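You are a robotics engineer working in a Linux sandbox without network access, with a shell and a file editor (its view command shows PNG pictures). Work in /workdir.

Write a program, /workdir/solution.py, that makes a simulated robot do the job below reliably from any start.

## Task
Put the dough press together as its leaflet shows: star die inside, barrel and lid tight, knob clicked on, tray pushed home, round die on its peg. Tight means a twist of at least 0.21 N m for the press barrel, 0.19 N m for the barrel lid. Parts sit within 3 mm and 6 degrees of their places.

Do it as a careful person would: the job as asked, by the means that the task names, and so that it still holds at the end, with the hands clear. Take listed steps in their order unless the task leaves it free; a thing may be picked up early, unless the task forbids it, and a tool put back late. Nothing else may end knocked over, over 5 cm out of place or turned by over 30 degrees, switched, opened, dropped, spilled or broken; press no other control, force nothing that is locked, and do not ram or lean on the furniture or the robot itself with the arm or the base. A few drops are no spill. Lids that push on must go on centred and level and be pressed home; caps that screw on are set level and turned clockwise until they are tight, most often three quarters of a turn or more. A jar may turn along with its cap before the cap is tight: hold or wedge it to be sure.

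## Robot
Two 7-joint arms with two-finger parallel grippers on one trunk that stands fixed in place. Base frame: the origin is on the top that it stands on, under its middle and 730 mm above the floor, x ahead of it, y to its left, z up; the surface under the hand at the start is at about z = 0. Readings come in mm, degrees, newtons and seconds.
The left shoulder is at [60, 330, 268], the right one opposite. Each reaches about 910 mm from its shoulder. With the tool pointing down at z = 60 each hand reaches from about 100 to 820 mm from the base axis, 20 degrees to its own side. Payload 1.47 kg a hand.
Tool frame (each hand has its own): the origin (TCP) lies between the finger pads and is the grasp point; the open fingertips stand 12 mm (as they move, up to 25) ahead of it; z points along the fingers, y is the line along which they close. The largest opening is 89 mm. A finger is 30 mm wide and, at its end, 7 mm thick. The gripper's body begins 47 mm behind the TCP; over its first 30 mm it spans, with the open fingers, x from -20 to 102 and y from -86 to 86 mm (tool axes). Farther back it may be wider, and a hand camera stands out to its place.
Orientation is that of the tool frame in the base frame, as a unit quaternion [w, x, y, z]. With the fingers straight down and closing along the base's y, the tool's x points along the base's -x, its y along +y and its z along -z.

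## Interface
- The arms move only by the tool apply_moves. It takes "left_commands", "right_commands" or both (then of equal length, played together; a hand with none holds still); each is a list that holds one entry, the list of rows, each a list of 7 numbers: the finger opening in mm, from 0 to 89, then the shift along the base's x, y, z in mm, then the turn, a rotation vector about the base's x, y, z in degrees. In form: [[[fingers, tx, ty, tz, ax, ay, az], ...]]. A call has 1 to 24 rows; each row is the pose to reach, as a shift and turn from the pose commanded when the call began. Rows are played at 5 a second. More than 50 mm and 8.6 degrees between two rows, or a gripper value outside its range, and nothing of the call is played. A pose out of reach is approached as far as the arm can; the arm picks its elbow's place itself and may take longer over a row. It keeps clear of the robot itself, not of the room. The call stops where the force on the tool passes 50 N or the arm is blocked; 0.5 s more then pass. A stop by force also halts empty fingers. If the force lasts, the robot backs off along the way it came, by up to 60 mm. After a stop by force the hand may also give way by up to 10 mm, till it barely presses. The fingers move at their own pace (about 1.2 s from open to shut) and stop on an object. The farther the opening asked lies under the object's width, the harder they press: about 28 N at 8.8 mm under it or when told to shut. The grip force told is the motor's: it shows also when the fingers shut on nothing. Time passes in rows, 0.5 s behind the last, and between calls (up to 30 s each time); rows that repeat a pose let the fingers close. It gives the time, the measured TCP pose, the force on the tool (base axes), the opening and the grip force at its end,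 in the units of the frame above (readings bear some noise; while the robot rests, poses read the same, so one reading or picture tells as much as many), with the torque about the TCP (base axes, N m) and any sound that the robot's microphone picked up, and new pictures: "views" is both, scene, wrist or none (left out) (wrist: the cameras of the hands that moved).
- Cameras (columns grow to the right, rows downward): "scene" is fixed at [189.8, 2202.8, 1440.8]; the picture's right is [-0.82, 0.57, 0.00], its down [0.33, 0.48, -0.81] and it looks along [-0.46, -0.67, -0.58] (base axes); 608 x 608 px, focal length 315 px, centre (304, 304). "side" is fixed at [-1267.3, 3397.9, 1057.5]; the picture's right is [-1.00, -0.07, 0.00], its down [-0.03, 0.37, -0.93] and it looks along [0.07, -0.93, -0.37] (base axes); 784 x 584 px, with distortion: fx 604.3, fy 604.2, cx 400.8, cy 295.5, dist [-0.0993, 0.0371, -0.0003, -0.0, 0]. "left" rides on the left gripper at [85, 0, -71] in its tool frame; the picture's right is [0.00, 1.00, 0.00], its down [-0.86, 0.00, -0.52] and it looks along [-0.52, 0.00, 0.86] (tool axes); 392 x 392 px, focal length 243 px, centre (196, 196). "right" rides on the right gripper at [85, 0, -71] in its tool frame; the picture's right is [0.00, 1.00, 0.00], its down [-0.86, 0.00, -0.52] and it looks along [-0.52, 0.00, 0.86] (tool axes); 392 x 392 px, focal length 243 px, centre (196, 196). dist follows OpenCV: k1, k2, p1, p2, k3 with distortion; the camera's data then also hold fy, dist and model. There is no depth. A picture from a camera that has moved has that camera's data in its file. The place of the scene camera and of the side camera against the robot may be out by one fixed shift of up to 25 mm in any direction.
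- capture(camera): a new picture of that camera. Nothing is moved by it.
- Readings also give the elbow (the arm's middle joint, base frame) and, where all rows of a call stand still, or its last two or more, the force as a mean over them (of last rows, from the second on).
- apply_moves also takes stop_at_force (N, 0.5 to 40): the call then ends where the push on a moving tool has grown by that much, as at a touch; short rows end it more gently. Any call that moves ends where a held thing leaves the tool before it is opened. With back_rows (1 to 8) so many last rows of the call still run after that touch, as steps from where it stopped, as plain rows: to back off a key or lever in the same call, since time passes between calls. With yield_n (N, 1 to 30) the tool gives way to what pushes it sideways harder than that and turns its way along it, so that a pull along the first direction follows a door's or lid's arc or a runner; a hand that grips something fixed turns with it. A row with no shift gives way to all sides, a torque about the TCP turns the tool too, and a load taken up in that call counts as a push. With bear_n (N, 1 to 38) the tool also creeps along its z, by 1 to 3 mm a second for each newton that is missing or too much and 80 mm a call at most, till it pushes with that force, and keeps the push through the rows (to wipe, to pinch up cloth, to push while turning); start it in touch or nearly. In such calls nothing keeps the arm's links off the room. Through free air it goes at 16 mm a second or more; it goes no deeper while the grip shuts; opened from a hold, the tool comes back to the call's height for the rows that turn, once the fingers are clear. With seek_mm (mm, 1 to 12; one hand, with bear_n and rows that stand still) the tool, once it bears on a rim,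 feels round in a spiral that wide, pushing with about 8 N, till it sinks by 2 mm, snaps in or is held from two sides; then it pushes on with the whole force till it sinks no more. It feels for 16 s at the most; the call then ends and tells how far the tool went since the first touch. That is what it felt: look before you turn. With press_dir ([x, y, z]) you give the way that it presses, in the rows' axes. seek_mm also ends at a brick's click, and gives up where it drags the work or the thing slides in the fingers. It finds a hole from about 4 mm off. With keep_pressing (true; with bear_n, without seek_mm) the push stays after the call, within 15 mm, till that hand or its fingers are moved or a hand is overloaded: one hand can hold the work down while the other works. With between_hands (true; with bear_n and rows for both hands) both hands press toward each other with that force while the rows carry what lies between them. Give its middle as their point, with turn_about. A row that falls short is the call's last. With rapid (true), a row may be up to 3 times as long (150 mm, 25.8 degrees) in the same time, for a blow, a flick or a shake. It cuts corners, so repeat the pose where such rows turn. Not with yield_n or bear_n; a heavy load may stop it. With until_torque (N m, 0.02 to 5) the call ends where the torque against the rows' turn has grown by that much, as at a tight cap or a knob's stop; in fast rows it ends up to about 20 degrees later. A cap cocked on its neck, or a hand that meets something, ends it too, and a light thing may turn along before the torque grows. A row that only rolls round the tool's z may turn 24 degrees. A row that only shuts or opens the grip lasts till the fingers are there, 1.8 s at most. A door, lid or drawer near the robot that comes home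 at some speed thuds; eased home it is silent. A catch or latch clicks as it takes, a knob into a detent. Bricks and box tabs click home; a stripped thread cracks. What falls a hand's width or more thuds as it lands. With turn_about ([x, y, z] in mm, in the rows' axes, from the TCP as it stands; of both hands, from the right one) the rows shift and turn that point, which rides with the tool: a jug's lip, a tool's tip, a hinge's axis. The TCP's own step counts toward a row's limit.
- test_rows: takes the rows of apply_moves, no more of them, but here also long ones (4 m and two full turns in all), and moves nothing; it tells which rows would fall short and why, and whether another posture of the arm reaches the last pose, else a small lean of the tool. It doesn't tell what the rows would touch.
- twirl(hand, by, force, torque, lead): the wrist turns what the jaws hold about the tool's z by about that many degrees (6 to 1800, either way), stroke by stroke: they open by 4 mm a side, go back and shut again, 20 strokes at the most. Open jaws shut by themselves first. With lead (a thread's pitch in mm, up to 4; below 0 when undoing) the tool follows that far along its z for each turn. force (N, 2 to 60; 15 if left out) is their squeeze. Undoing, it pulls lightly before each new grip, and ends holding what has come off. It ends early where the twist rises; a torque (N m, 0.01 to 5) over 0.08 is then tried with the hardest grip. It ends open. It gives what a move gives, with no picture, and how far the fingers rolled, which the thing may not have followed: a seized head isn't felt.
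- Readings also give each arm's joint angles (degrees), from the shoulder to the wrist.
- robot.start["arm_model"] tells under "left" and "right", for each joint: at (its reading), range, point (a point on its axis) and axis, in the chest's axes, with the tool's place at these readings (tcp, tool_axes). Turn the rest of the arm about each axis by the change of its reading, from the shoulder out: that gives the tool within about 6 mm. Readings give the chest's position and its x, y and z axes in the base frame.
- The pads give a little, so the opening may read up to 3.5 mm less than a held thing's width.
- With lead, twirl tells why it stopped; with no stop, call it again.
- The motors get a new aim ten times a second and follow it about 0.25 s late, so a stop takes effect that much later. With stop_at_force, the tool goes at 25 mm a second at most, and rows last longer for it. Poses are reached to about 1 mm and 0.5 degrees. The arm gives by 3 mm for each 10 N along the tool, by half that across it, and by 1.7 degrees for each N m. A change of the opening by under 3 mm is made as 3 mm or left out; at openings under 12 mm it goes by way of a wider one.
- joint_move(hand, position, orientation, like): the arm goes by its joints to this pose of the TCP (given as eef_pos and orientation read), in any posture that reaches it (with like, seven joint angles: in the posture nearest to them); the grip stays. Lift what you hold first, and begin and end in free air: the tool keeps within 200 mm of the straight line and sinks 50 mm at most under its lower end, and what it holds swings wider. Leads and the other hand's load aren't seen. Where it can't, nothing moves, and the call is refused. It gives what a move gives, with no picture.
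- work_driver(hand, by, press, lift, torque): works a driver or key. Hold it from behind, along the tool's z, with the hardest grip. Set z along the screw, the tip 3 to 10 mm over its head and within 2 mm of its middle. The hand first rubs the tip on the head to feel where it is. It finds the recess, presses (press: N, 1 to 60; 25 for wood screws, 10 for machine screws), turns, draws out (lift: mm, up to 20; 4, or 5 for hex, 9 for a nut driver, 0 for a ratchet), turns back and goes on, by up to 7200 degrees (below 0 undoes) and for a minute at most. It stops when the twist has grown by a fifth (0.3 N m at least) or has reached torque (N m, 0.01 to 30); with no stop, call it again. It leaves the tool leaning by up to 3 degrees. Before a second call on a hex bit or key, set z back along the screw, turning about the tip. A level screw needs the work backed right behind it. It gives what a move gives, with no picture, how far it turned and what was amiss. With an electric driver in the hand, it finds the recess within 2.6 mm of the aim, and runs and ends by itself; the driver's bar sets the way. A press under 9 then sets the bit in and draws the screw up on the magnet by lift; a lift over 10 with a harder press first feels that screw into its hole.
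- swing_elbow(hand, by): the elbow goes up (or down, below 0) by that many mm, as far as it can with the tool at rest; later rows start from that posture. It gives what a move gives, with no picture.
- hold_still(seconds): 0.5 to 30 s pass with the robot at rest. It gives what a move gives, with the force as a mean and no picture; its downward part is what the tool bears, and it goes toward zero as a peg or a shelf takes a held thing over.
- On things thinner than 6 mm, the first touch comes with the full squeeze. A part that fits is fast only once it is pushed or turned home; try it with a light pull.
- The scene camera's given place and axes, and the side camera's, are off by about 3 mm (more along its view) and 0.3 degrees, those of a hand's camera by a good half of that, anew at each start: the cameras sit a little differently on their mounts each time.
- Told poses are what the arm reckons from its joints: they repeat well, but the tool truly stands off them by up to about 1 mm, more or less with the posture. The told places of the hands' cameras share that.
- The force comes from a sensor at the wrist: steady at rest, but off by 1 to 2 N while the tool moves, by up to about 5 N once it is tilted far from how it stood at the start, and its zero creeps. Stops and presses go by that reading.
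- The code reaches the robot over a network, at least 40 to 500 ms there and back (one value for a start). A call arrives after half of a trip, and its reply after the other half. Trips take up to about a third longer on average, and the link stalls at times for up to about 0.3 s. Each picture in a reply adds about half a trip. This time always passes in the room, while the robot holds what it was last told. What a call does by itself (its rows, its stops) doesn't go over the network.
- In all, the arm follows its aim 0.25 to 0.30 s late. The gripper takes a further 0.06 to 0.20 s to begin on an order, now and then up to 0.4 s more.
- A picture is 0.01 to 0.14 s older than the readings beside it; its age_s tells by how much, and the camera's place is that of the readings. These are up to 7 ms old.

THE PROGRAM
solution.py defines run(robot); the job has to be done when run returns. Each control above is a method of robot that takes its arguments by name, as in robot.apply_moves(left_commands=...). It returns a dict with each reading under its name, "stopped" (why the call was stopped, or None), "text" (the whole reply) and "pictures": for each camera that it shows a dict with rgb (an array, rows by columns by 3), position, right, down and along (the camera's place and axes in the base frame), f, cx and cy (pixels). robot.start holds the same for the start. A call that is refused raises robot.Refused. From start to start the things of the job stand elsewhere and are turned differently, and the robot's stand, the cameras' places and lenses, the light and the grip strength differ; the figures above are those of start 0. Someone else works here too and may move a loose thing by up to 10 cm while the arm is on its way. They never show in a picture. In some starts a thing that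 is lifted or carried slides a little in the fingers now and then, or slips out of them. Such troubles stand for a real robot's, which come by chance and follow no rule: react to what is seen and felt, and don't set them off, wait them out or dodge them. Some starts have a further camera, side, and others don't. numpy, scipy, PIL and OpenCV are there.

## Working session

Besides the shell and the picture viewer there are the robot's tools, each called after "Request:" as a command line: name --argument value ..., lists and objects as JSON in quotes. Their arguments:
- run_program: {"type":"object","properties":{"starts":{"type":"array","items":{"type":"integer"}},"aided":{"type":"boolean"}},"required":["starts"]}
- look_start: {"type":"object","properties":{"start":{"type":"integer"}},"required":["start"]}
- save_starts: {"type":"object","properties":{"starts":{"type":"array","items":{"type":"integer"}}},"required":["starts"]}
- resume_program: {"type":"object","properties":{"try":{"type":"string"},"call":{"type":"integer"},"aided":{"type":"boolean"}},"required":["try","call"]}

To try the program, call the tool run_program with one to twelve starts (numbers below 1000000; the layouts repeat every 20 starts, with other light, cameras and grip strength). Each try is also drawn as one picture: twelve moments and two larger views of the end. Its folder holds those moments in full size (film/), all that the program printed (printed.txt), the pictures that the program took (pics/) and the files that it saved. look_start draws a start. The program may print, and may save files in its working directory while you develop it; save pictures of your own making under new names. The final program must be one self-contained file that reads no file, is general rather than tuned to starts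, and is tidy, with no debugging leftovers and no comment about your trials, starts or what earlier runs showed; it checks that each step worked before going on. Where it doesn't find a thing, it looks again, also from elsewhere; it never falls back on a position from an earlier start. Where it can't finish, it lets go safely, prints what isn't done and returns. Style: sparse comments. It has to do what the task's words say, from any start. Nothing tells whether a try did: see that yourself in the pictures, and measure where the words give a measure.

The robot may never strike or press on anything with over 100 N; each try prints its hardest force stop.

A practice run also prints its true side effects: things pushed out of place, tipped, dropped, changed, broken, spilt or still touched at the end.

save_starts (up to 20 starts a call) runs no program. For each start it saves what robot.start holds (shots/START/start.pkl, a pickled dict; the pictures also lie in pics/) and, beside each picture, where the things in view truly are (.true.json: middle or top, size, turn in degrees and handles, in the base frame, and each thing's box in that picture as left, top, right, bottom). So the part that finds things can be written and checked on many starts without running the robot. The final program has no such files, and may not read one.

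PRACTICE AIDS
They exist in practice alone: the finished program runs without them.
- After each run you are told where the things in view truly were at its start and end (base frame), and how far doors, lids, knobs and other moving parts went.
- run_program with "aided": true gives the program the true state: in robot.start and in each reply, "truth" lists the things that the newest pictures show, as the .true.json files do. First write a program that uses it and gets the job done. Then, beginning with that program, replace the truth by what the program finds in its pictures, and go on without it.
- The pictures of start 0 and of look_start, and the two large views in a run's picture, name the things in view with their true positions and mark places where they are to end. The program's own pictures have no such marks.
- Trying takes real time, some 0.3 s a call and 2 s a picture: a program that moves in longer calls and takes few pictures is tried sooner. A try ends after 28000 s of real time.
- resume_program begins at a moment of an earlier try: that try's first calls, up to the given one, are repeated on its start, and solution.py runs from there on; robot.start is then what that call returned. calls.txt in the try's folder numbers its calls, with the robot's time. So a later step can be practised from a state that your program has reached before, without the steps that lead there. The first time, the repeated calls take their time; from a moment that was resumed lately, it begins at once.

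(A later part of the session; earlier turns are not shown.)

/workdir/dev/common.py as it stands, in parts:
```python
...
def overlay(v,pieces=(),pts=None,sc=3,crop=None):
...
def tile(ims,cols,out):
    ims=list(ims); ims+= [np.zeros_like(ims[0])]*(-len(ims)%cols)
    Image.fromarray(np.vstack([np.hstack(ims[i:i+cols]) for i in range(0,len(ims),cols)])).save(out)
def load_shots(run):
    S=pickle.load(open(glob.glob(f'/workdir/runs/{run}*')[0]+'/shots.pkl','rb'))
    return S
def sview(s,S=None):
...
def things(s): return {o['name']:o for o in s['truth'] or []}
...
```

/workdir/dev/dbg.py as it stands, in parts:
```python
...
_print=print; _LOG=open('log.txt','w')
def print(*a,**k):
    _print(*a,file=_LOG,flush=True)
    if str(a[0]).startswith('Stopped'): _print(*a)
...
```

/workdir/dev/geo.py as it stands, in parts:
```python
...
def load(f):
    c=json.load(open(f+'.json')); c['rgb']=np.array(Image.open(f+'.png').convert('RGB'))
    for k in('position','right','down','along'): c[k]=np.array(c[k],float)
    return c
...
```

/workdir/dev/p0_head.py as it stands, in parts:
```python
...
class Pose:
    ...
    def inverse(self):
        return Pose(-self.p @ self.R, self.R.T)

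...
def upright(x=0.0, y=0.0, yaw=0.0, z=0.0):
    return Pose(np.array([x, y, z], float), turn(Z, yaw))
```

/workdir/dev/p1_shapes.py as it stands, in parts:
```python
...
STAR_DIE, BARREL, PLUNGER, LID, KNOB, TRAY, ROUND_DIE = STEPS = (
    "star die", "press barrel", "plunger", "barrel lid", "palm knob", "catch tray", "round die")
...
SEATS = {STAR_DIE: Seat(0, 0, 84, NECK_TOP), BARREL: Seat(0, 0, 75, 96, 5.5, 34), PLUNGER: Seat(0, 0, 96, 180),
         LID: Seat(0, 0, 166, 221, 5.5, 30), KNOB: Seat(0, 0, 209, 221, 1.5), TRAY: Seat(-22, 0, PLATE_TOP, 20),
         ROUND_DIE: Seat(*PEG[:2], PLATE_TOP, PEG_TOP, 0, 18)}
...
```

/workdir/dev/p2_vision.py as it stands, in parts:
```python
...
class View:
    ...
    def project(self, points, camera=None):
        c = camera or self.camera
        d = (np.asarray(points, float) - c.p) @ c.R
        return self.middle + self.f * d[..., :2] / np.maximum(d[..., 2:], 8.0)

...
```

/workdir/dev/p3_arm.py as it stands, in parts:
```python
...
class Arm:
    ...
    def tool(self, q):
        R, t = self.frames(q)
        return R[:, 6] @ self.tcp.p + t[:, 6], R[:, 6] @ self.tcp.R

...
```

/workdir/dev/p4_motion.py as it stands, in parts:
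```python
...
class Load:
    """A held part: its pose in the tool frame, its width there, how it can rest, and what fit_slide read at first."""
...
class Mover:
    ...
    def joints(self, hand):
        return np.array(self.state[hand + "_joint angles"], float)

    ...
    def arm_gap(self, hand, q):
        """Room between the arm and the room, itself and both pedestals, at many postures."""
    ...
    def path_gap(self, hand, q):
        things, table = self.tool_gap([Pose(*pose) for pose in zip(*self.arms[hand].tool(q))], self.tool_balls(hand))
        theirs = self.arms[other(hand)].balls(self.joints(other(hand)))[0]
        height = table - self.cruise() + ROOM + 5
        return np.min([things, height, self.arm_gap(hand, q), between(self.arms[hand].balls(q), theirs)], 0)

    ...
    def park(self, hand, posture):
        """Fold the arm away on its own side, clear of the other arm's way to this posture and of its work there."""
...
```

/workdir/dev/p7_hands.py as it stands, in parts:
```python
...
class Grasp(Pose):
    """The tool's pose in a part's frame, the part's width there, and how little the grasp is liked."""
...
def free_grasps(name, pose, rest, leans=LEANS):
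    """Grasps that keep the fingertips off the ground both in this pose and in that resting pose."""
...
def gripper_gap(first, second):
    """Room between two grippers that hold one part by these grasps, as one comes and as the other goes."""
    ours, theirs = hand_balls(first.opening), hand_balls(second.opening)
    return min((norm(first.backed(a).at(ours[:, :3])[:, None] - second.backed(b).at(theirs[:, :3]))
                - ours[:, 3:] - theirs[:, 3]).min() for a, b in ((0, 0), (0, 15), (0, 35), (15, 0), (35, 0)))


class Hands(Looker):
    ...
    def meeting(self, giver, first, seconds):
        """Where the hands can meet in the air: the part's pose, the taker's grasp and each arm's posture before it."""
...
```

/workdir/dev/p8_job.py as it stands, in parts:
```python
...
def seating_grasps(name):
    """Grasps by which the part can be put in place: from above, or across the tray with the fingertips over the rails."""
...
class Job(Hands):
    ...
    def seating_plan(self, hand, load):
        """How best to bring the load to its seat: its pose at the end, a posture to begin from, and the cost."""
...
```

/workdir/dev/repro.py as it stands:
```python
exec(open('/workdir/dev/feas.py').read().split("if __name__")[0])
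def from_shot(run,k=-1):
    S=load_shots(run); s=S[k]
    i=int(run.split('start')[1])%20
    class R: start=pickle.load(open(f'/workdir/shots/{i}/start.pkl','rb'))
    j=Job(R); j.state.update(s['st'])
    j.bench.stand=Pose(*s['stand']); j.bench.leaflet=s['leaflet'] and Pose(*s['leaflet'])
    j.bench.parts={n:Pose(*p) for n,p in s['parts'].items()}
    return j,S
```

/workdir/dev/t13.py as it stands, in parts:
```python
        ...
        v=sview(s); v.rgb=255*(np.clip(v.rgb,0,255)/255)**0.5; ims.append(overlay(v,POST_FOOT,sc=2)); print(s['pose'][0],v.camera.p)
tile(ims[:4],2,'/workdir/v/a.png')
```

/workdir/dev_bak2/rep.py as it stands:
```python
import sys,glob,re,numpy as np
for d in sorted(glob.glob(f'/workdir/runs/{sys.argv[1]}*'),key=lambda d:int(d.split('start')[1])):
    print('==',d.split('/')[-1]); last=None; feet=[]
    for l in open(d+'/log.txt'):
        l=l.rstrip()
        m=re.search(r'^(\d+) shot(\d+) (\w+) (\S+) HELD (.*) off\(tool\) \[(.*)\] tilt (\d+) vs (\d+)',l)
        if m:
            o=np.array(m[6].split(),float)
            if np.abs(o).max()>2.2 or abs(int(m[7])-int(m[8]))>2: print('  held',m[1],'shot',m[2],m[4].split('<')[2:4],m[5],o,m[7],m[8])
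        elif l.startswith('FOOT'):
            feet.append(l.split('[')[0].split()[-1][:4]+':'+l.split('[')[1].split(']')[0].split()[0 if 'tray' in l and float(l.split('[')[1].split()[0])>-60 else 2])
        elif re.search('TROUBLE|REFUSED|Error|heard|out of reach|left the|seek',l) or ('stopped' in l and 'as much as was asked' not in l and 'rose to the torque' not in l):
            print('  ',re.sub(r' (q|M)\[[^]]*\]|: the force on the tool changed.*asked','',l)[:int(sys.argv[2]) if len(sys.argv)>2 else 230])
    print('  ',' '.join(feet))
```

Request:
run_program --starts '[10,11,12,16,17,18]' --aided true

```text
start 10: the program ran to its end; ended at 722 s after 341 calls; force stops 0; side effects: none; picture: runs/015_start10/film.png
truly, at the start (base frame, mm): star die middle [179.0, 21.0, 6.0], turned -51.0 degrees; plunger middle [335.0, 175.0, 63.0], turned 44.0 degrees; catch tray middle [366.0, 357.0, 13.0], turned -146.0 degrees; round die middle [335.0, -256.0, 6.0], turned 37.0 degrees; press barrel middle [406.0, -67.0, 27.0], turned 95.0 degrees; barrel lid middle [166.0, 111.0, 10.0], turned -142.0 degrees; palm knob middle [271.0, -331.0, 15.0], turned 86.0 degrees; dough press leaflet middle [561.0, -57.0, 133.0], turned -90.0 degrees; caddy handle middle [410.0, 480.0, 67.0], turned -90.0 degrees; dye pot middle [310.0, 470.0, 29.0], turned -90.0 degrees
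truly, at the end (base frame, mm): plunger middle [320.0, -20.0, 159.0], turned 6.0 degrees; catch tray middle [298.0, -21.0, 25.0], turned 90.0 degrees; round die middle [291.0, -125.0, 18.0], turned 98.0 degrees; press barrel middle [320.0, -20.0, 127.0], turned -137.0 degrees; barrel lid middle [320.0, -20.0, 176.0], turned -159.0 degrees; palm knob middle [320.0, -20.0, 224.0], turned 59.0 degrees

start 11: the program ran to its end; ended at 698 s after 375 calls; force stops 0; side effects: none; picture: runs/015_start11/film.png
truly, at the start (base frame, mm): star die middle [480.0, 141.0, 6.0], turned -114.0 degrees; plunger middle [454.0, -42.0, 63.0], turned -50.0 degrees; catch tray middle [385.0, 282.0, 13.0], turned -121.0 degrees; round die middle [236.0, 44.0, 6.0], turned 149.0 degrees; press barrel middle [243.0, -308.0, 27.0], turned -135.0 degrees; barrel lid middle [372.0, 170.0, 10.0], turned 115.0 degrees; palm knob middle [457.0, -258.0, 15.0], turned 112.0 degrees; dough press leaflet middle [624.0, -90.0, 133.0], turned -90.0 degrees; caddy handle middle [460.0, 430.0, 67.0], turned -90.0 degrees
truly, at the end (base frame, mm): plunger middle [370.0, -71.0, 159.0], turned -43.0 degrees; catch tray middle [348.0, -71.0, 25.0], turned -90.0 degrees; round die middle [340.0, -175.0, 18.0], turned 77.0 degrees; press barrel middle [370.0, -70.0, 127.0], turned 80.0 degrees; barrel lid middle [370.0, -70.0, 176.0], turned 62.0 degrees; palm knob middle [370.0, -71.0, 224.0], turned 112.0 degrees

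start 12: the program ran to its end; ended at 1234 s after 692 calls; force stops 0; side effects: none; picture: runs/015_start12/film.png
truly, at the start (base frame, mm): plunger middle [332.0, 283.0, 63.0], turned 14.0 degrees; catch tray middle [183.0, 392.0, 13.0], turned -2.0 degrees; press barrel middle [206.0, -333.0, 27.0], turned -50.0 degrees; barrel lid middle [359.0, 114.0, 10.0], turned -62.0 degrees; dough press leaflet middle [524.0, 10.0, 133.0], turned -90.0 degrees; caddy handle middle [360.0, 530.0, 67.0], turned -90.0 degrees; dye pot middle [260.0, 520.0, 29.0], turned -90.0 degrees; pot lid middle [160.0, 520.0, 11.0], turned -90.0 degrees; dye pot middle [260.0, 620.0, 29.0], turned -90.0 degrees
truly, at the end (base frame, mm): plunger middle [270.0, 30.0, 159.0], turned -48.0 degrees; catch tray middle [183.0, 392.0, 13.0], turned -2.0 degrees; round die middle [223.0, -183.0, 6.0], turned -164.0 degrees; press barrel middle [270.0, 30.0, 127.0], turned -100.0 degrees; barrel lid middle [270.0, 30.0, 176.0], turned -41.0 degrees; palm knob middle [441.0, -360.0, 14.0], turned 43.0 degrees
Stopped, as joint_move was refused: it found no way there; nothing moved. Not fitted: palm knob, catch tray, round die.

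start 16: the program ran to its end; ended at 362 s after 255 calls; force stops 0; side effects: none; picture: runs/015_start16/film.png
truly, at the start (base frame, mm): star die middle [359.0, 107.0, 6.0], turned -49.0 degrees; plunger middle [189.0, -27.0, 63.0], turned -113.0 degrees; catch tray middle [96.0, 174.0, 13.0], turned -38.0 degrees; round die middle [323.0, -231.0, 6.0], turned 5.0 degrees; press barrel middle [256.0, -419.0, 27.0], turned -70.0 degrees; barrel lid middle [359.0, 217.0, 10.0], turned -73.0 degrees; palm knob middle [91.0, -118.0, 15.0], turned -162.0 degrees; dough press leaflet middle [574.0, -40.0, 133.0], turned -90.0 degrees
truly, at the end (base frame, mm): star die middle [320.0, -19.0, 90.0], turned -80.0 degrees; plunger middle [189.0, -27.0, 63.0], turned -113.0 degrees; catch tray middle [96.0, 174.0, 13.0], turned -38.0 degrees; round die middle [323.0, -231.0, 6.0], turned 5.0 degrees; press barrel middle [404.0, -558.0, 27.0], turned 103.0 degrees; barrel lid middle [359.0, 217.0, 10.0], turned -73.0 degrees; palm knob middle [91.0, -118.0, 15.0], turned -162.0 degrees
Stopped, as the press barrel was not found. Not fitted: press barrel, plunger, barrel lid, palm knob, catch tray, round die.

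start 17: the program ran to its end; ended at 846 s after 398 calls; force stops 0; side effects: none; picture: runs/015_start17/film.png
truly, at the start (base frame, mm): star die middle [256.0, -25.0, 6.0], turned -105.0 degrees; plunger middle [404.0, 164.0, 63.0], turned 13.0 degrees; catch tray middle [204.0, 202.0, 13.0], turned 51.0 degrees; round die middle [193.0, -113.0, 6.0], turned -29.0 degrees; press barrel middle [134.0, -1.0, 27.0], turned -146.0 degrees; barrel lid middle [319.0, 183.0, 10.0], turned -18.0 degrees; palm knob middle [301.0, -180.0, 15.0], turned 6.0 degrees; dough press leaflet middle [624.0, 10.0, 133.0], turned -90.0 degrees
truly, at the end (base frame, mm): plunger middle [370.0, 29.0, 159.0], turned -26.0 degrees; catch tray middle [348.0, 30.0, 25.0], turned -90.0 degrees; round die middle [341.0, -75.0, 18.0], turned 175.0 degrees; press barrel middle [370.0, 30.0, 127.0], turned -139.0 degrees; barrel lid middle [370.0, 30.0, 176.0], turned -94.0 degrees; palm knob middle [370.0, 29.0, 224.0], turned 54.0 degrees

start 18: the program ran to its end; ended at 250 s after 68 calls; force stops 0; side effects: none; picture: runs/015_start18/film.png
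truly, at the start (base frame, mm): plunger middle [540.0, 352.0, 63.0], turned 108.0 degrees; catch tray middle [332.0, 216.0, 13.0], turned 15.0 degrees; press barrel middle [233.0, -243.0, 27.0], turned 99.0 degrees; barrel lid middle [186.0, 256.0, 10.0], turned 165.0 degrees; palm knob middle [442.0, -300.0, 15.0], turned 51.0 degrees; dough press leaflet middle [596.0, 35.0, 133.0], turned -90.0 degrees
truly, at the end (base frame, mm): plunger middle [540.0, 352.0, 63.0], turned 108.0 degrees; catch tray middle [332.0, 216.0, 13.0], turned 15.0 degrees; round die middle [179.0, -8.0, 6.0], turned 54.0 degrees; press barrel middle [233.0, -243.0, 27.0], turned 99.0 degrees; barrel lid middle [186.0, 256.0, 10.0], turned 165.0 degrees; palm knob middle [442.0, -300.0, 15.0], turned 51.0 degrees
Stopped, as there was no clear way for the left arm. Not fitted: star die, press barrel, plunger, barrel lid, palm knob, catch tray, round die.
```

```bash
cd /workdir; python3 dev/rep.py 015 200 | uniq -c | head -90
```

```text
      1 == 015_start10
      1    TROUBLE Awkward there was no way to take the press barrel
      1    (-0.5) (-0.1) (-0.7) (-0.4) (1.1) snap (-0.2) SHORT 0.2 [ 0.  -1.   0.3] (0.2) push -77.3 out 0.2  (0.2) t 721.9 cpu 33 calls 341
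      1 == 015_start11
      1    TROUBLE Awkward there was no way to take the press barrel
      1    275 t541.1 l follow<travel<fetch<start_tray<slide_in  p[368.9  81.6 305.4] tilt16.1 F[-0.6  0.  -0.6] w42.0/0.0 like-err1 !! heard: thud | stopped (left hand): the held thing left the tool
      1    TROUBLE Trouble the catch tray slipped out of the fingers
      1    EXAMINE catch tray [375.4  96.2  13. ] tilt 0 truth ([375.0, 97.0, 13.0], 0) cpu1.8
      1    (0.4) (0.1) (0.4) (0.7) (1.5) snap (-0.1) SHORT 1.4 [-0.9 -0.   0.4] (1.1) push -21.1 out 1.4  (0.5) t 697.9 cpu 38 calls 375
      1 == 015_start12
      1    157 t247.4 r rise<pick<fetch<lower<screw_on  p[ 478.8 -360.3  177. ] tilt0.3 F[0.1 0.2 0.2] w33.2/0.1 !! stopped in row 6 (right hand): the held thing left the tool
      1    TROUBLE Trouble the press barrel slipped out of the fingers
      1    EXAMINE press barrel [ 480.1 -364.2   52.5] tilt 0 truth ([481.0, -364.0, 53.0], 0) cpu1.9
      1    189 t292.4 r follow<travel<fetch<lower<screw_on  p[ 452.2 -182.4  283.5] tilt0.7 F[-0.3  1.7  0.3] w32.5/0.0 like-err4 !! heard: thud | stopped (right hand): the held thing left the tool
      1    TROUBLE Trouble the press barrel slipped out of the fingers
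      1    EXAMINE press barrel [ 471.8 -240.    52.5] tilt 0 truth ([473.0, -241.0, 53.0], 0) cpu1.5
      1    TROUBLE Awkward there was no way to take the palm knob
      1    351 t658.1 l follow<travel<fetch<lower<click_on  p[404.7 172.3 225.1] tilt0.4 F[0.  0.2 0.4] w26.9/0.0 like-err1 !! stopped (left hand): the held thing left the tool
      1    TROUBLE Trouble the palm knob slipped out of the fingers
      1    EXAMINE palm knob None tilt None truth ([241.0, -133.0, 19.0], 109) cpu1.6
      1    EXAMINE palm knob [ 238.2 -134.    20.4] tilt 73 truth ([241.0, -133.0, 19.0], 109) cpu1.4
      1   held 426 shot 75 ['check_hold', 'fetch'] palm knob [ 1.5 -1.3 -0. ] 166 0
      1   held 431 shot 76 ['check_hold', 'lower'] palm knob [ 1.  -1.   0.9] 166 0
      1    432 t799.1 l lower<click_on<fit {'bear_n': 8, 'seek_mm': 5} p[267.2  33.5 248.3] tilt0.3 F[-2.2 -2.2  7.9] w40.2/27.7 !! the left tool went since the first touch: [-3.3, 4.1, -0.7]
      1   held 437 shot 77 ['check_hold', 'lower'] palm knob [ 1.6 -0.5  0.2] 164 0
      1    438 t821.1 l lower<click_on<fit {'bear_n': 8, 'seek_mm': 5} p[268.7  40.3 248.3] tilt0.1 F[-3.2 -0.3  8.2] w40.2/27.9 !! the left tool went since the first touch: [0.4, 5.5, -0.2]
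      1   held 443 shot 78 ['check_hold', 'lower'] palm knob [ 1.2 -1.4 -0.1] 165 0
      1    444 t843.4 l lower<click_on<fit {'bear_n': 8, 'seek_mm': 5} p[272.   45.4 248.3] tilt0.3 F[-3.7  0.7  7.7] w40.2/27.9 !! the left tool went since the first touch: [2.2, 5.0, 0.0]
      1    TROUBLE Trouble the palm knob did not go down into its place
      1    EXAMINE palm knob [440.2 360.2  15. ] tilt 180 truth ([441.0, 361.0, 14.0], 165) cpu1.0
      1    MEETING [318.6 -95.6 340. ] cpu3.2
      1    524 t967.2 r follow<travel<fetch<lower<click_on  p[355.9 -42.  258.8] tilt1.1 F[-5.8  7.4  3.9] w27.3/0.1 like-err13 !! heard: thud | stopped (right hand): the held thing left the tool
      1    TROUBLE Trouble the palm knob slipped out of the fingers
      1    EXAMINE palm knob [343.6  53.2  20.2] tilt 90 truth ([342.0, 52.0, 19.0], 108) cpu1.4
      1    TROUBLE Awkward there was no way to take the palm knob
      1    579 t1053.4 r go<set_down<move<straighten<fetch  p[ 432.1 -346.1   55.6] tilt45.1 F[0.3 0.2 0.1] w27.3/0.0 !! stopped in row 4 (right hand): the held thing left the tool
      1    TROUBLE Trouble the palm knob slipped out of the fingers
      1    EXAMINE palm knob [ 405.9 -350.4   15. ] tilt 180 truth ([407.0, -351.0, 10.0], 180) cpu1.3
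      1    MEETING [ 258.7 -138.7  322.7] cpu3.7
      1    REFUSED follow<travel<turn_over<straighten<fetch it found no way there; nothing moved
      1    TROUBLE Trouble joint_move was refused: it found no way there; nothing moved
      1    EXAMINE palm knob [ 395.7 -355.4   15. ] tilt 180 truth ([396.0, -355.0, 14.0], 165) cpu1.4
      1    MEETING [ 258.7 -138.7  322.7] cpu2.5
      1    REFUSED follow<travel<turn_over<straighten<fetch it found no way there; nothing moved
      1    TROUBLE Trouble joint_move was refused: it found no way there; nothing moved
      1    EXAMINE palm knob [ 440.4 -356.    15. ] tilt 180 truth ([441.0, -356.0, 14.0], 165) cpu1.2
      1    MEETING [ 258.7 -138.7  322.7] cpu2.6
      1    REFUSED follow<travel<turn_over<straighten<fetch it found no way there; nothing moved
      1    TROUBLE Trouble joint_move was refused: it found no way there; nothing moved
      1    Stopped, as joint_move was refused: it found no way there; nothing moved. Not fitted: palm knob, catch tray, round die.
      1    (0.0) (-0.4) (0.1) (0.1) t 1233.7 cpu 99 calls 689
      1 == 015_start16
      1    TROUBLE Awkward there was no way to take the press barrel
      1    103 t164.5 r rise<pick<move<straighten<fetch  p[ 367.7 -435.2  194.7] tilt46.6 F[-1.1 -0.6 -0.5] w32.3/0.1 !! heard: thud | stopped in row 9 (right hand): the held thing left the tool
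      1    TROUBLE Trouble the press barrel slipped out of the fingers
      6    EXAMINE press barrel None tilt None truth ([404.0, -558.0, 27.0], 95) cpu0.1
      1    TROUBLE Missing the press barrel was not found
      6    EXAMINE press barrel None tilt None truth ([404.0, -558.0, 27.0], 95) cpu0.1
      1    TROUBLE Missing the press barrel was not found
      1    Stopped, as the press barrel was not found. Not fitted: press barrel, plunger, barrel lid, palm knob, catch tray, round die.
      1    (0.5) t 361.7 cpu 30 calls 255
      1 == 015_start17
      1    TROUBLE Awkward there was no way to take the press barrel
      1    266 t596.7 r follow<travel<fetch<start_tray<slide_in  p[229.8 130.4 136.3] tilt0.4 F[-0.3  0.  -0.2] w42.0/0.1 like-err43 !! heard: thud | stopped (right hand): the held thing left the tool
      1    TROUBLE Trouble the catch tray slipped out of the fingers
      1    EXAMINE catch tray [187.7 122.7  13. ] tilt 0 truth ([189.0, 122.0, 13.0], 0) cpu1.9
      1    344 t748.4 l follow<travel<fetch<lower<drop_in  p[ 228.4 -105.6  109.8] tilt1.5 F[ 1.2 -0.1  0.6] w29.0/0.2 like-err42 !! heard: thud | stopped (left hand): the held thing left the tool
      1    TROUBLE Trouble the round die slipped out of the fingers
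      1    EXAMINE round die [ 219.2 -112.6    6. ] tilt 0 truth ([219.0, -112.0, 6.0], 0) cpu1.4
      1    (0.5) (-0.3) (0.2) (0.6) (0.6) snap (-0.3) SHORT 1.6 [-0.9 -0.   0.4] (1.2) push -54.2 out 1.6  (0.3) t 845.6 cpu 39 calls 398
      1 == 015_start18
      7    TROUBLE Trouble there was no clear way for the left arm
      1    Stopped, as there was no clear way for the left arm. Not fitted: star die, press barrel, plunger, barrel lid, palm knob, catch tray, round die.
      1    TROUBLE Trouble there was no clear way for the left arm
      1     t 249.9 cpu 119 calls 68
```

```bash
cd /workdir; grep -v "^SLIDE" runs/015_start18/log.txt | cut -c1-200 | sed -n '1,12p;36,70p'; grep -n -B6 -A2 "REFUSED" runs/015_start12/log.txt | cut -c1-220 | head -40
```

```text
2 shot0 left find_stand<survey
3 t3.8 l follow<park<travel<look_at<survey  p[365.5 331.5 413.7] tilt1.6 F[-0.2  0.  -0.1] M[0.01, -0.01, -0.01] w88.9/0.1 q[8, -31, -6, 114, -2, 96, -130] like-err1
4 t5.7 l follow<park<travel<look_at<survey  p[210.2 434.9 480.2] tilt0.3 F[-0.1  0.2 -0.2] M[-0.04, -0.02, -0.01] w88.9/0.0 q[-36, -45, 0, 110, 0, 115, -120] like-err1
ROUTE 2 cpu0.1
5 t7.0 r follow<travel<look_at<survey  p[ 356.  -162.   387.1] tilt0.2 F[-0.1 -0.3 -0.1] M[0.04, -0.02, -0.01] w88.9/0.1 q[60, -28, -22, 115, -10, 91, -140] like-err2
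6 t10.5 r follow<travel<look_at<survey  p[362.3 -69.2 325.4] tilt9.9 F[-0.4 -0.4 -0.1] M[0.06, -0.05, 0.01] w88.9/0.1 q[55, -15, -8, 116, -12, 80, -13] like-err4
7 t14.0 r follow<travel<look_at<survey  p[340.1  15.4 236.8] tilt15.2 F[-0.3 -0.2  0.1] M[0.03, -0.04, 0.01] w88.9/0.1 q[50, -1, 8, 117, -15, 70, 115] like-err8
9 shot1 right look_at<survey
10 t18.8 r follow<travel<look_at<survey  p[333.4 -19.3 236.9] tilt14.9 F[-0.4 -0.2  0.1] M[0.04, -0.05, 0.0] w88.9/0.1 q[50, -21, 1, 141, -7, 46, 26] like-err1
12 shot2 right look_at<survey
13 t24.6 r follow<travel<look_at<survey  p[380.1 -19.8 237. ] tilt15.1 F[ 0.1  0.  -0.4] M[0.01, 0.02, -0.01] w88.9/0.0 q[41, -1, -4, 116, 15, 71, -117] like-err4
15 shot3 right look_at<survey
42 t81.9 r grip<pick<fetch<lower<drop_in  p[214.  141.2 192.9] tilt0.2 F[ 0.  -0.4 -0.2] M[0.06, 0.0, 0.0] w54.9/0.0 q[69, 7, 3, 114, 0, 59, -109]
44 shot9 right still_there<pick<fetch<lower<drop_in
45 t85.9 r go<pick<fetch<lower<drop_in  p[212.9 142.   82.8] tilt0.2 F[-0.2 -0.1  0.2] M[0.03, -0.04, 0.01] w54.9/0.0 q[68, 17, 4, 122, -2, 42, -108]
47 shot10 right still_there<pick<fetch<lower<drop_in
48 t89.2 r go<pick<fetch<lower<drop_in  p[213.3 142.4  78.6] tilt0.2 F[-0.3 -0.4  0.3] M[0.07, -0.05, 0.0] w54.9/0.1 q[68, 17, 4, 122, -2, 41, -108]
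49 t92.2 r touch<close_on<pick<fetch<lower {'stop_at_force': 8} p[212.3 142.3  27.8] tilt0.2 F[-0.5 -0.3 -0.2] M[0.05, -0.08, 0.0] w54.9/0.0 q[70, 24, 2, 122, -1, 34, -108]
50 t94.0 r grip<close_on<pick<fetch<lower  p[212.3 142.3  27.9] tilt0.2 F[-0.4 -0.1  0.1] M[0.02, -0.08, 0.01] w42.1/28.1 q[70, 24, 2, 122, -1, 34, -108]
52 shot11 right pick<fetch<lower<drop_in<fit
53 t98.6 r rise<pick<fetch<lower<drop_in  p[212.7 142.3 193.2] tilt0.2 F[-0.4  0.  -0.1] M[0.01, -0.08, 0.0] w42.1/28.2 q[68, 7, 4, 114, 0, 59, -109]
TROUBLE Trouble there was no clear way for the left arm
TROUBLE Trouble there was no clear way for the left arm
TROUBLE Trouble there was no clear way for the left arm
TROUBLE Trouble there was no clear way for the left arm
TROUBLE Trouble there was no clear way for the left arm
TROUBLE Trouble there was no clear way for the left arm
TROUBLE Trouble there was no clear way for the left arm
Stopped, as there was no clear way for the left arm. Not fitted: star die, press barrel, plunger, barrel lid, palm knob, catch tray, round die.
60 t210.2 l follow<park<withdraw  p[210.7 435.1 480.6] tilt0.1 F[-0.2  0.  -0.2] M[0.01, -0.02, -0.01] w88.9/0.0 q[-36, -45, 0, 110, 0, 115, -92] like-err1
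TROUBLE Trouble there was no clear way for the left arm
61 t232.8 r touch<put_away<withdraw {'stop_at_force': 5.0} p[212.8 142.4 102.3] tilt0.2 F[-0.1 -0.1 -0.4] M[0.03, -0.03, 0.01] w42.1/28.0 q[71, 15, 2, 121, 0, 45, -109]
62 t237.9 r touch<put_away<withdraw {'stop_at_force': 5.0} p[212.8 142.7  28.2] tilt0.2 F[ 0.3 -0.2  0. ] M[0.04, 0.0, 0.01] w42.1/27.4 q[70, 24, 2, 122, -2, 34, -108] !! stopped in row 21 (right hand
63 t239.2 r touch<put_away<withdraw {'stop_at_force': 5.0} p[212.8 142.9  28.2] tilt0.2 F[-0.1 -0.1  0. ] M[0.03, -0.02, 0.0] w42.1/27.8 q[70, 24, 2, 122, -2, 34, -108] !! stopped in row 3 (right hand
64 t240.8 r grip<let_go<put_away<withdraw  p[212.8 142.8  28.1] tilt0.2 F[-0.1 -0.2 -0.3] M[0.04, -0.01, 0.0] w55.9/0.0 q[70, 24, 2, 122, -2, 34, -108]
65 t243.7 r rise<park<withdraw  p[212.6 142.2 193. ] tilt0.1 F[ 0.1 -0.1 -0.3] M[0.02, 0.0, 0.0] w55.9/0.1 q[67, 7, 5, 114, -1, 59, -109]
66 t246.2 r follow<park<withdraw  p[403.  -77.2 319.3] tilt1.1 F[ 0.  -0.3 -0.4] M[0.07, -0.02, 0.01] w55.9/0.1 q[33, -10, 4, 113, 0, 77, -108] like-err0
67 t248.1 r follow<park<withdraw  p[ 377.8 -325.4  419.2] tilt1.1 F[ 0.  -0.2 -0.5] M[0.04, -0.02, 0.01] w55.9/0.1 q[0, -28, 1, 112, -1, 96, -108] like-err1
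68 t249.9 r follow<park<withdraw  p[ 209.8 -434.2  480.7] tilt0.1 F[ 0.2  0.1 -0.4] M[0.01, 0.02, 0.0] w55.9/0.0 q[-37, -45, 1, 110, 0, 115, -109] like-err2
cpu 119 calls 68
604-605 t1092.0 r grip<close_on<pick<turn_over<straighten  p[ 404.  -352.1   30.3] tilt15.0 F[0.3 0.1 0.2] M[-0.02, 0.04, -0.01] w39.9/27.6 q[22, 9, -22, 143, -6, 42, -25]
605-607 shot105 right pick<turn_over<straighten<fetch<lower
606-SLIDE -7.759640848715586
607-608 t1094.9 r rise<pick<turn_over<straighten<fetch  p[ 403.7 -352.5  110.4] tilt15.0 F[ 0.5  0.2 -0.1] M[-0.04, 0.07, -0.01] w39.9/27.2 q[23, -4, -22, 140, -10, 57, -22]
608-MEETING [ 258.7 -138.7  322.7] cpu3.7
609-609 t1100.5 r follow<travel<turn_over<straighten<fetch  p[ 248.5 -253.9  124. ] tilt68.7 F[ 0.9  0.3 -0.4] M[0.0, 0.09, 0.09] w39.9/27.4 q[8, 15, -11, 134, 21, 99, -53] like-err0
610:REFUSED follow<travel<turn_over<straighten<fetch it found no way there; nothing moved
611-TROUBLE Trouble joint_move was refused: it found no way there; nothing moved
612-611 t1105.6 r follow<travel<set_down<recover<fit  p[ 395.5 -363.   110.3] tilt15.1 F[ 0.2  0.2 -0.1] M[-0.02, 0.03, 0.0] w39.9/28.7 q[4, -5, -5, 142, -10, 56, -24] like-err5
--
639-SLIDE 0.7256576713065367
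640-642 t1151.5 r rise<pick<turn_over<straighten<fetch  p[ 395.6 -355.4  107.2] tilt0.1 F[0.4 0.2 0.1] M[-0.04, 0.06, -0.01] w40.9/28.2 q[-4, -14, 0, 154, 0, 40, -64]
641-MEETING [ 258.7 -138.7  322.7] cpu2.5
642-ROUTE 2 cpu0.2
643-643 t1155.2 r follow<travel<turn_over<straighten<fetch  p[ 395.3 -355.5  168.1] tilt0.1 F[0.4 0.2 0.2] M[-0.04, 0.06, -0.02] w40.2/28.1 q[-4, -22, -1, 149, 0, 53, -64] like-err0
644-644 t1157.1 r follow<travel<turn_over<straighten<fetch  p[ 220.2 -233.9  154.3] tilt72.9 F[1.1 0.4 0.1] M[-0.04, 0.02, 0.14] w40.2/27.9 q[-3, 6, -6, 144, 28, 100, -31] like-err7
645:REFUSED follow<travel<turn_over<straighten<fetch it found no way there; nothing moved
646-TROUBLE Trouble joint_move was refused: it found no way there; nothing moved
647-ROUTE 2 cpu0.1
--
676-SLIDE 0.38568631192151426
677-678 t1212.1 r rise<pick<turn_over<straighten<fetch  p[ 439.8 -356.5  107.5] tilt0.3 F[ 0.4 -0.1  0.1] M[0.01, 0.07, -0.01] w41.3/27.6 q[-4, -6, 0, 145, 0, 41, 3]
678-MEETING [ 258.7 -138.7  322.7] cpu2.6
679-ROUTE 2 cpu0.2
680-679 t1216.1 r follow<travel<turn_over<straighten<fetch  p[ 439.7 -355.9  168. ] tilt0.2 F[0.4 0.3 0. ] M[-0.04, 0.07, -0.01] w41.3/28.1 q[-4, -12, 0, 141, 0, 52, 3] like-err0
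681-680 t1217.9 r follow<travel<turn_over<straighten<fetch  p[ 239.5 -237.1  143.4] tilt72.0 F[ 1.2  0.3 -0.3] M[0.0, 0.07, 0.13] w41.3/28.2 q[1, 10, -10, 140, 28, 99, 2] like-err2
682:REFUSED follow<travel<turn_over<straighten<fetch it found no way there; nothing moved
683-TROUBLE Trouble joint_move was refused: it found no way there; nothing moved
684-Stopped, as joint_move was refused: it found no way there; nothing moved. Not fitted: palm knob, catch tray, round die.
```

```bash
cd /workdir/dev; cat > t.py <<'E'
exec(open('repro.py').read())
S=load_shots('015_start12'); ims=[]
for k,s in enumerate(S):
    T=things(s).get(KNOB)
    if 'examine' in s['tag'] and T and T['tilt']>0:
        v=sview(s); c=v.project(np.array(T['centre']))
        im=overlay(v,sc=4,crop=(c,200)).copy(); cv2.putText(im,f"{k} {T['tilt']} {T['yaw']}",(2,14),0,0.5,(255,255,255)); ims.append(im)
tile(ims,9,'/workdir/v/a.png')
E
OMP_NUM_THREADS=1 python3 t.py
```

```text
Traceback (most recent call last):
  File "/workdir/dev/t.py", line 7, in <module>
    im=overlay(v,sc=4,crop=(c,200)).copy(); cv2.putText(im,f"{k} {T['tilt']} {T['yaw']}",(2,14),0,0.5,(255,255,255)); ims.append(im)
                                            ~~~~~~~~~~~^^^^^^^^^^^^^^^^^^^^^^^^^^^^^^^^^^^^^^^^^^^^^^^^^^^^^^^^^^^^^
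cv2.error: OpenCV(4.12.0) :-1: error: (-5:Bad argument) in function 'putText'
> Overload resolution failed:
>  - Layout of the output array img is incompatible with cv::Mat
>  - Expected Ptr<cv::UMat> for argument 'img'
```

View /workdir/v/a.png

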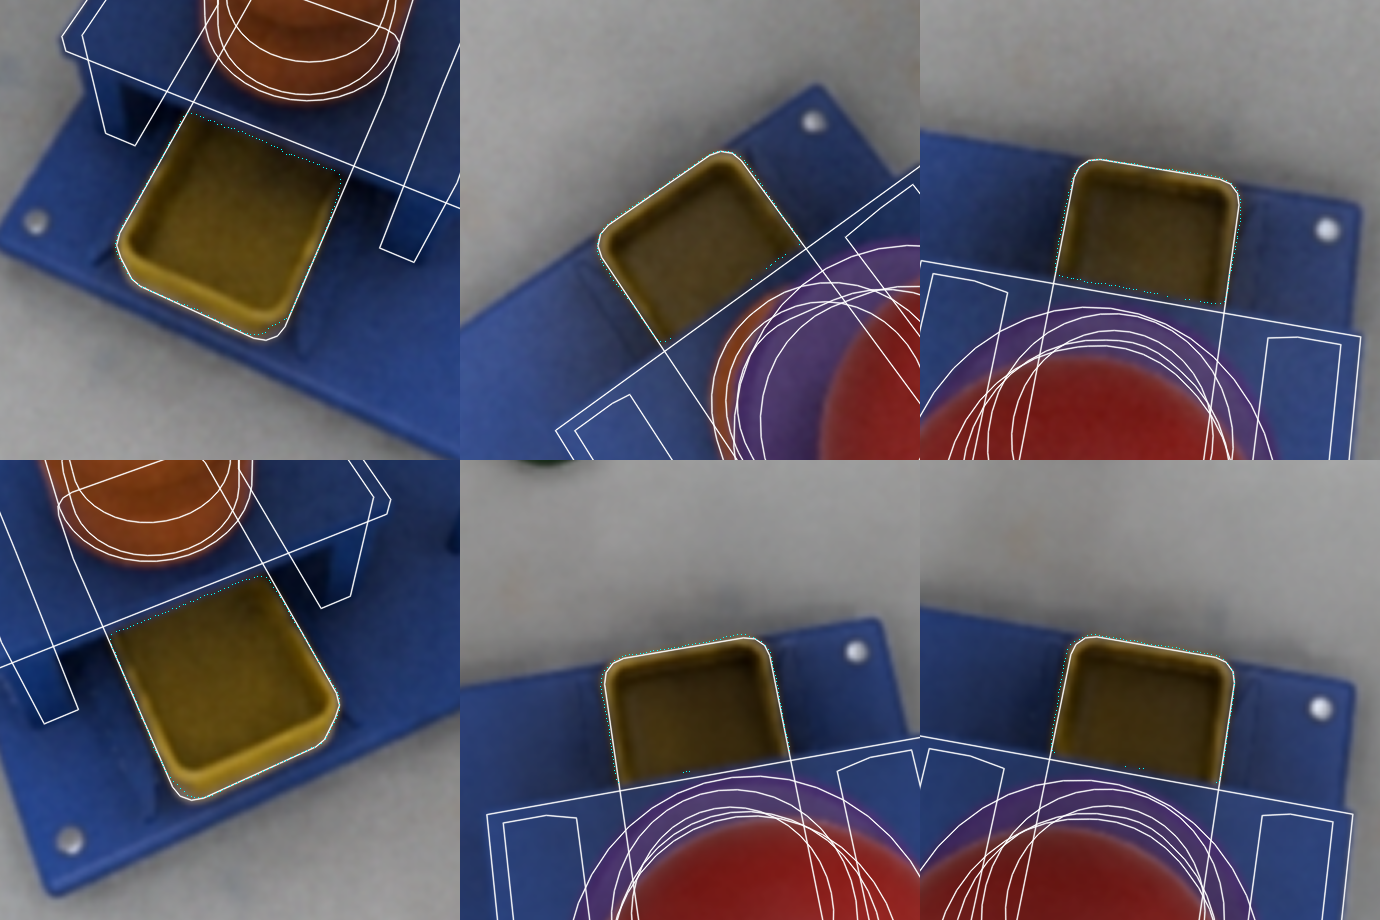

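```bash
cd /workdir/dev; cat > t.py <<'E'
exec(open('repro.py').read())
S=load_shots('015_start12'); ims=[]
for k,s in enumerate(S):
    T=things(s).get(KNOB)
    if 'examine' in s['tag'] and T and T['tilt']>0:
        v=sview(s); c=v.project(np.array(T['centre']))
        if not (0<c).all() or not (c<392).all(): continue
        im=np.ascontiguousarray(overlay(v,sc=4,crop=(c,200))); cv2.putText(im,f"{k} {T['tilt']} {T['yaw']}",(2,14),0,0.5,(255,255,255)); ims.append(im)
tile(ims,8,'/workdir/v/a.png')
j,S=from_shot('015_start18',11)
j.state['right_joint angles']=[68, 7, 4, 114, 0, 59, -109]; j.parked={'left'}
j.bench.parts.pop(STAR_DIE); L=Load(STAR_DIE,seating_grasps(STAR_DIE)[0].inverse(),42,upright()); j.load['right']=L
q=j.seating_plan('right',L)[1]; print(q, j.joints('left'))
j.rise=lambda h:None
def f(h,g):
    print(h,g,j.path_gap(h,np.linspace(j.joints(h),g,12)),j.arm_gap(h,np.linspace(j.joints(h),g,12)))
j.follow=f
j.park('left',q); f('right',q)
E
OMP_NUM_THREADS=1 python3 t.py
```

```text
[  49.2     3.31    0.    119.84   -0.     56.85 -100.66] [-36.6 -45.1   0.6 110.    0.5 114.9 -91.8]
left [ 20.  -45.    0.  110.    0.   95.  -91.8] [ 6.1   9.04 10.44  9.19  9.12 10.23 12.47 15.78 20.03 25.1  30.87 37.21] [126.07 137.72 150.57 159.28 163.8  166.09 166.24 167.43 169.65 169.88 168.91 168.84]
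right [  49.2     3.31    0.    119.84   -0.     56.85 -100.66] [ 6.1  21.46 30.34 34.44 33.78 33.12 32.45 31.78 31.1  30.41 29.71 29.  ] [ 50.98  65.13  75.37  86.77  99.16 112.36 126.25 140.71 155.63 169.63 164.65 159.73]
```

View /workdir/v/a.png

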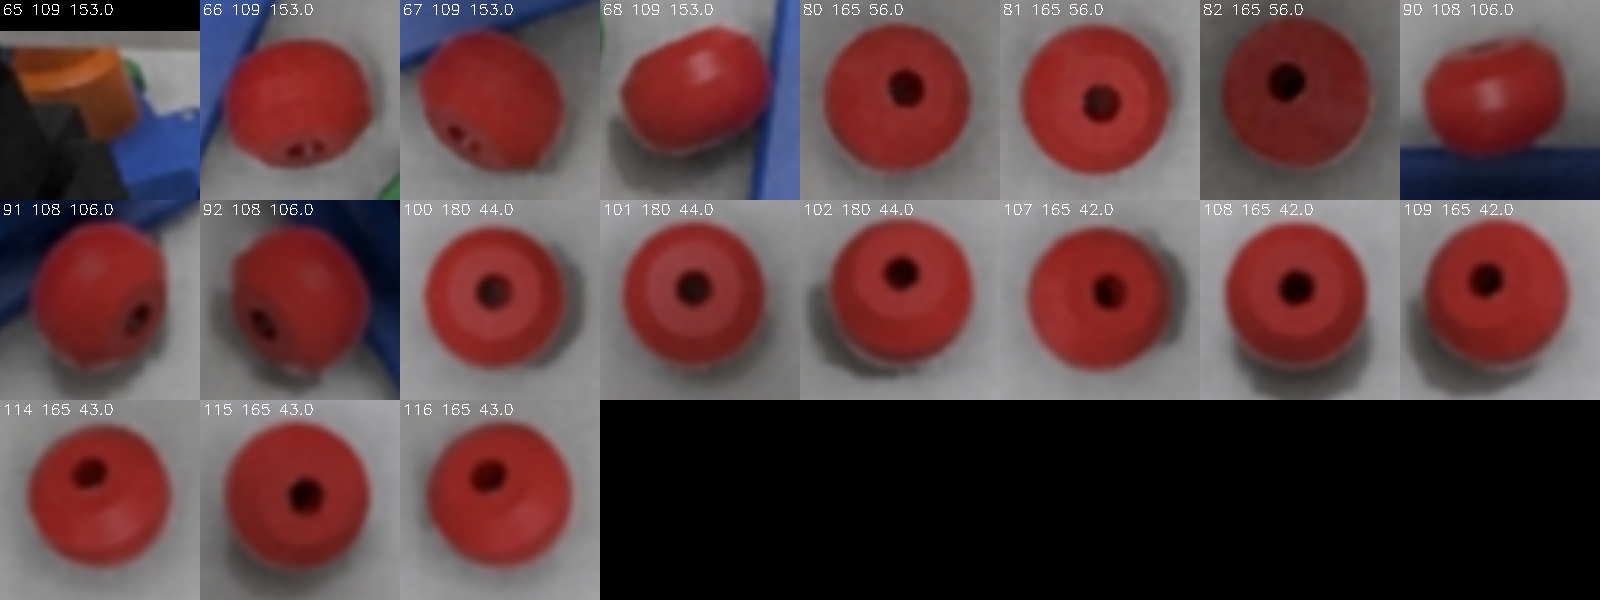

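```bash
cd /workdir/dev; grep -n -A14 "MEETING \[318" ../runs/015_start12/log.txt | cut -c1-200; cat > t.py <<'E'
exec(open('repro.py').read())
j,S=from_shot('015_start12',105); s=S[105]
for m in STEPS[:4]: j.bench.parts[m]=j.bench.stand*SEATS[m].pose(); j.bench.fitted.add(m)
pose=j.bench.parts.pop(KNOB); held=Pose(*s['pose']).inverse()*pose; first=held.inverse(); first=Grasp(first.p,first.R,40)
j.load['right']=Load(KNOB,held,40,upright())
seconds=free_grasps(KNOB, upright(), upright(), (0,))
merits = [min(gripper_gap(first, second), 12) - second.cost / 3 for second in seconds]
P=[seconds[k] for k in np.argsort(merits)[:-3:-1] if merits[k] > 1]
j.whim=8
for _ in range(3):
    place,second,q=j.meeting('right',first,P); print(place.p,q)
    Q=np.linspace([23, -4, -22, 140, -10, 57, -22],q['right'],7); print(j.arms['right'].tool(Q)[0].T,j.arm_gap('right',Q))
print(j.arms['right'].low,j.arms['right'].high)
E
OMP_NUM_THREADS=1 python3 t.py
```

```text
483:MEETING [318.6 -95.6 340. ] cpu3.2
484-ROUTE 3 cpu0.3
485-485 t906.6 l follow<travel<turn_over<straighten<fetch  p[440.2 359.9 227.9] tilt0.2 F[-0.4  0.2 -0.4] M[-0.05, -0.06, 0.01] w40.9/27.9 q[-4, -17, 0, 134, 0, 63, 44] like-err0
486-486 t908.4 l follow<travel<turn_over<straighten<fetch  p[523.9 184.  333.6] tilt50.0 F[-0.3  0.2  0.1] M[-0.02, 0.03, 0.0] w40.9/27.7 q[14, -26, 2, 148, -19, 8, 37] like-err2
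487-487 t910.5 l follow<travel<turn_over<straighten<fetch  p[285.4 -25.8 460.4] tilt90.0 F[-0.2  0.3  0. ] M[0.07, 0.0, 0.0] w40.2/28.1 q[37, -35, 0, 162, -42, -45, 32] like-err1
488-488 t911.8 l follow<travel<turn_over<straighten<fetch  p[285.8 -25.9 340.4] tilt90.0 F[-0.3  0.2  0.1] M[0.08, 0.02, 0.04] w40.2/27.9 q[44, -10, 1, 172, -21, -73, 7] like-err1
489-489 t913.5 r grip<turn_over<straighten<fetch<lower  p[ 307.4 -240.   521.5] tilt19.9 F[0.2 0.3 0.6] M[-0.04, 0.05, -0.02] w57.0/0.0 q[19, -45, 0, 110, 0, 95, -4]
490-490 t914.9 r follow<turn_over<straighten<fetch<lower  p[ 317.3 -192.7  371.6] tilt39.4 F[0.7 0.4 0.6] M[-0.1, 0.04, 0.06] w57.0/0.0 q[2, -21, 0, 119, 30, 108, -26] like-err1
491-491 t916.3 r follow<turn_over<straighten<fetch<lower  p[ 363.9 -192.1  340.1] tilt89.8 F[1.  1.  0.8] M[-0.12, -0.05, 0.2] w57.0/0.0 q[-13, 3, -4, 127, 60, 120, -48] like-err4
492-492 t917.9 l go<turn_over<straighten<fetch<lower  p[319.7 -98.1 339.9] tilt90.0 F[-0.2  0.3  0.2] M[0.1, 0.03, 0.01] w40.2/28.1 q[46, 3, 5, 157, -14, -70, 5]
493-493 t919.1 r go<turn_over<straighten<fetch<lower  p[ 346.5 -156.3  339.5] tilt89.8 F[1.2 0.8 0.7] M[-0.1, -0.06, 0.22] w57.0/0.1 q[-10, -2, -1, 133, 64, 117, -48]
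494-494 t921.6 r touch<close_on<turn_over<straighten<fetch {'stop_at_force': 8} p[ 330.  -120.2  340.1] tilt89.8 F[1.2 0.7 0.7] M[-0.1, -0.05, 0.21] w57.0/0.0 q[-8, -6, 2, 138, 68, 113, -46]
495-495 t923.2 r grip<close_on<turn_over<straighten<fetch  p[ 330.2 -120.4  340.4] tilt89.8 F[1.2 0.4 2.6] M[-0.06, -0.05, 0.18] w41.3/28.0 q[-8, -6, 1, 138, 68, 113, -46]
496-496 t924.4 l grip<turn_over<straighten<fetch<lower  p[319.9 -97.4 340.2] tilt89.9 F[-0.3  0.4  0.1] M[0.05, 0.0, 0.01] w52.8/0.0 q[46, 2, 5, 157, -14, -70, 5]
497-497 t926.0 l go<turn_over<straighten<fetch<lower  p[285.8 -25.9 339.9] tilt90.0 F[-0.1  0.3  0.3] M[0.08, 0.02, -0.01] w52.8/0.0 q[43, -10, 2, 172, -21, -73, 7]
[338.72 -18.7  322.69] {'left': array([ 40.93, -55.67,   0.  , 153.71,  30.12,  38.51, -40.43]), 'right': array([ 27.9 ,  29.22, -25.  , 146.03,  98.61, 139.86, 113.44])}
[[ 405.46  319.13  256.06  231.38  247.43  293.41  349.71]
 [-348.44 -296.54 -226.42 -154.72  -98.86  -72.08  -79.24]
 [ 113.52   88.69  100.98  140.04  190.34  237.47  272.91]] [ 74.23  85.75  97.91 100.78  92.12  82.6   69.76]
[338.72 -18.7  322.69] {'left': array([ 40.93, -55.67,   0.  , 153.71,  30.12,  38.51, 139.57]), 'right': array([ 27.9 ,  29.22, -25.  , 146.03,  98.61, 139.86, 113.44])}
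[[ 405.46  319.13  256.06  231.38  247.43  293.41  349.71]
 [-348.44 -296.54 -226.42 -154.72  -98.86  -72.08  -79.24]
 [ 113.52   88.69  100.98  140.04  190.34  237.47  272.91]] [ 74.23  85.75  97.91 100.78  92.12  82.6   69.76]
[321.28 -18.7  322.69] {'left': array([ 15.45, -17.04,   0.  , 119.49,  49.07,  89.17,  74.38]), 'right': array([   2.78,   21.03,    0.  ,  159.59,   98.02,  128.33, -102.97])}
[[ 405.46  312.71  240.44  204.75  211.03  252.05  310.46]
 [-348.44 -296.24 -226.72 -154.93  -98.06  -70.45  -79.09]
 [ 113.52   84.26   92.26  129.9   182.67  234.37  272.69]] [74.23 82.85 89.05 92.75 93.93 86.33 61.88]
[-175. -116. -175.   -3. -175.  -95. -175.] [175. 118. 175. 181. 175. 178. 175.]
```

```bash
cd /workdir; cat exp.sh; cat > dev/x3.py <<'E'
def _run(robot):
    j=Job(robot); j.bench.stand=None
    j.park('left',j.joints('right'))
    arm=j.arms['right']
    def mv(q):
        q=np.array(q,float); p,R=(a[0] for a in arm.tool(q)); x,y,z,w=Rotation.from_matrix(R).as_quat()
        try:
            r=robot.joint_move(hand='right',position=p.tolist(),orientation=[float(v) for v in (w,x,y,z)],like=q.tolist())
            return np.abs(np.array(r['right_joint angles'])-q).max()
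        except robot.Refused as e: return None
    mv([10,-25,0,110,0,90,0]); mv([30,-25,0,90,45,90,0])
    for q7 in (-160,-110,-55,0,55,110,160):
        out=[]
        mv([30,-25,0,90,90,100,q7])
        for q6 in (110,120,130,140,150,160):
            e=mv([30,-25,0,90,90,q6,q7]); out.append((q6,e and round(e)))
        _print(q7,out)
    for q6 in (100,50,0,-40): mv([30,-25,0,90,60,q6,160])
    for q7 in (160,110,55,0,-55,-110,-160):
        out=[]
        mv([30,-25,0,90,60,-50,q7])
        for q6 in (-60,-70,-80,-90):
            e=mv([30,-25,0,90,60,q6,q7]); out.append((q6,e and round(e)))
        _print(q7,out)
E
./exp.sh x3.py
```

```text
#!/bin/bash
# exp.sh FILE : program + debug + an experiment that redefines _run
cd /workdir; cat dev/p[0-9]_*.py dev/dbg.py dev/$1 > solution.py; python3 -m py_compile solution.py && echo ok
ok
```

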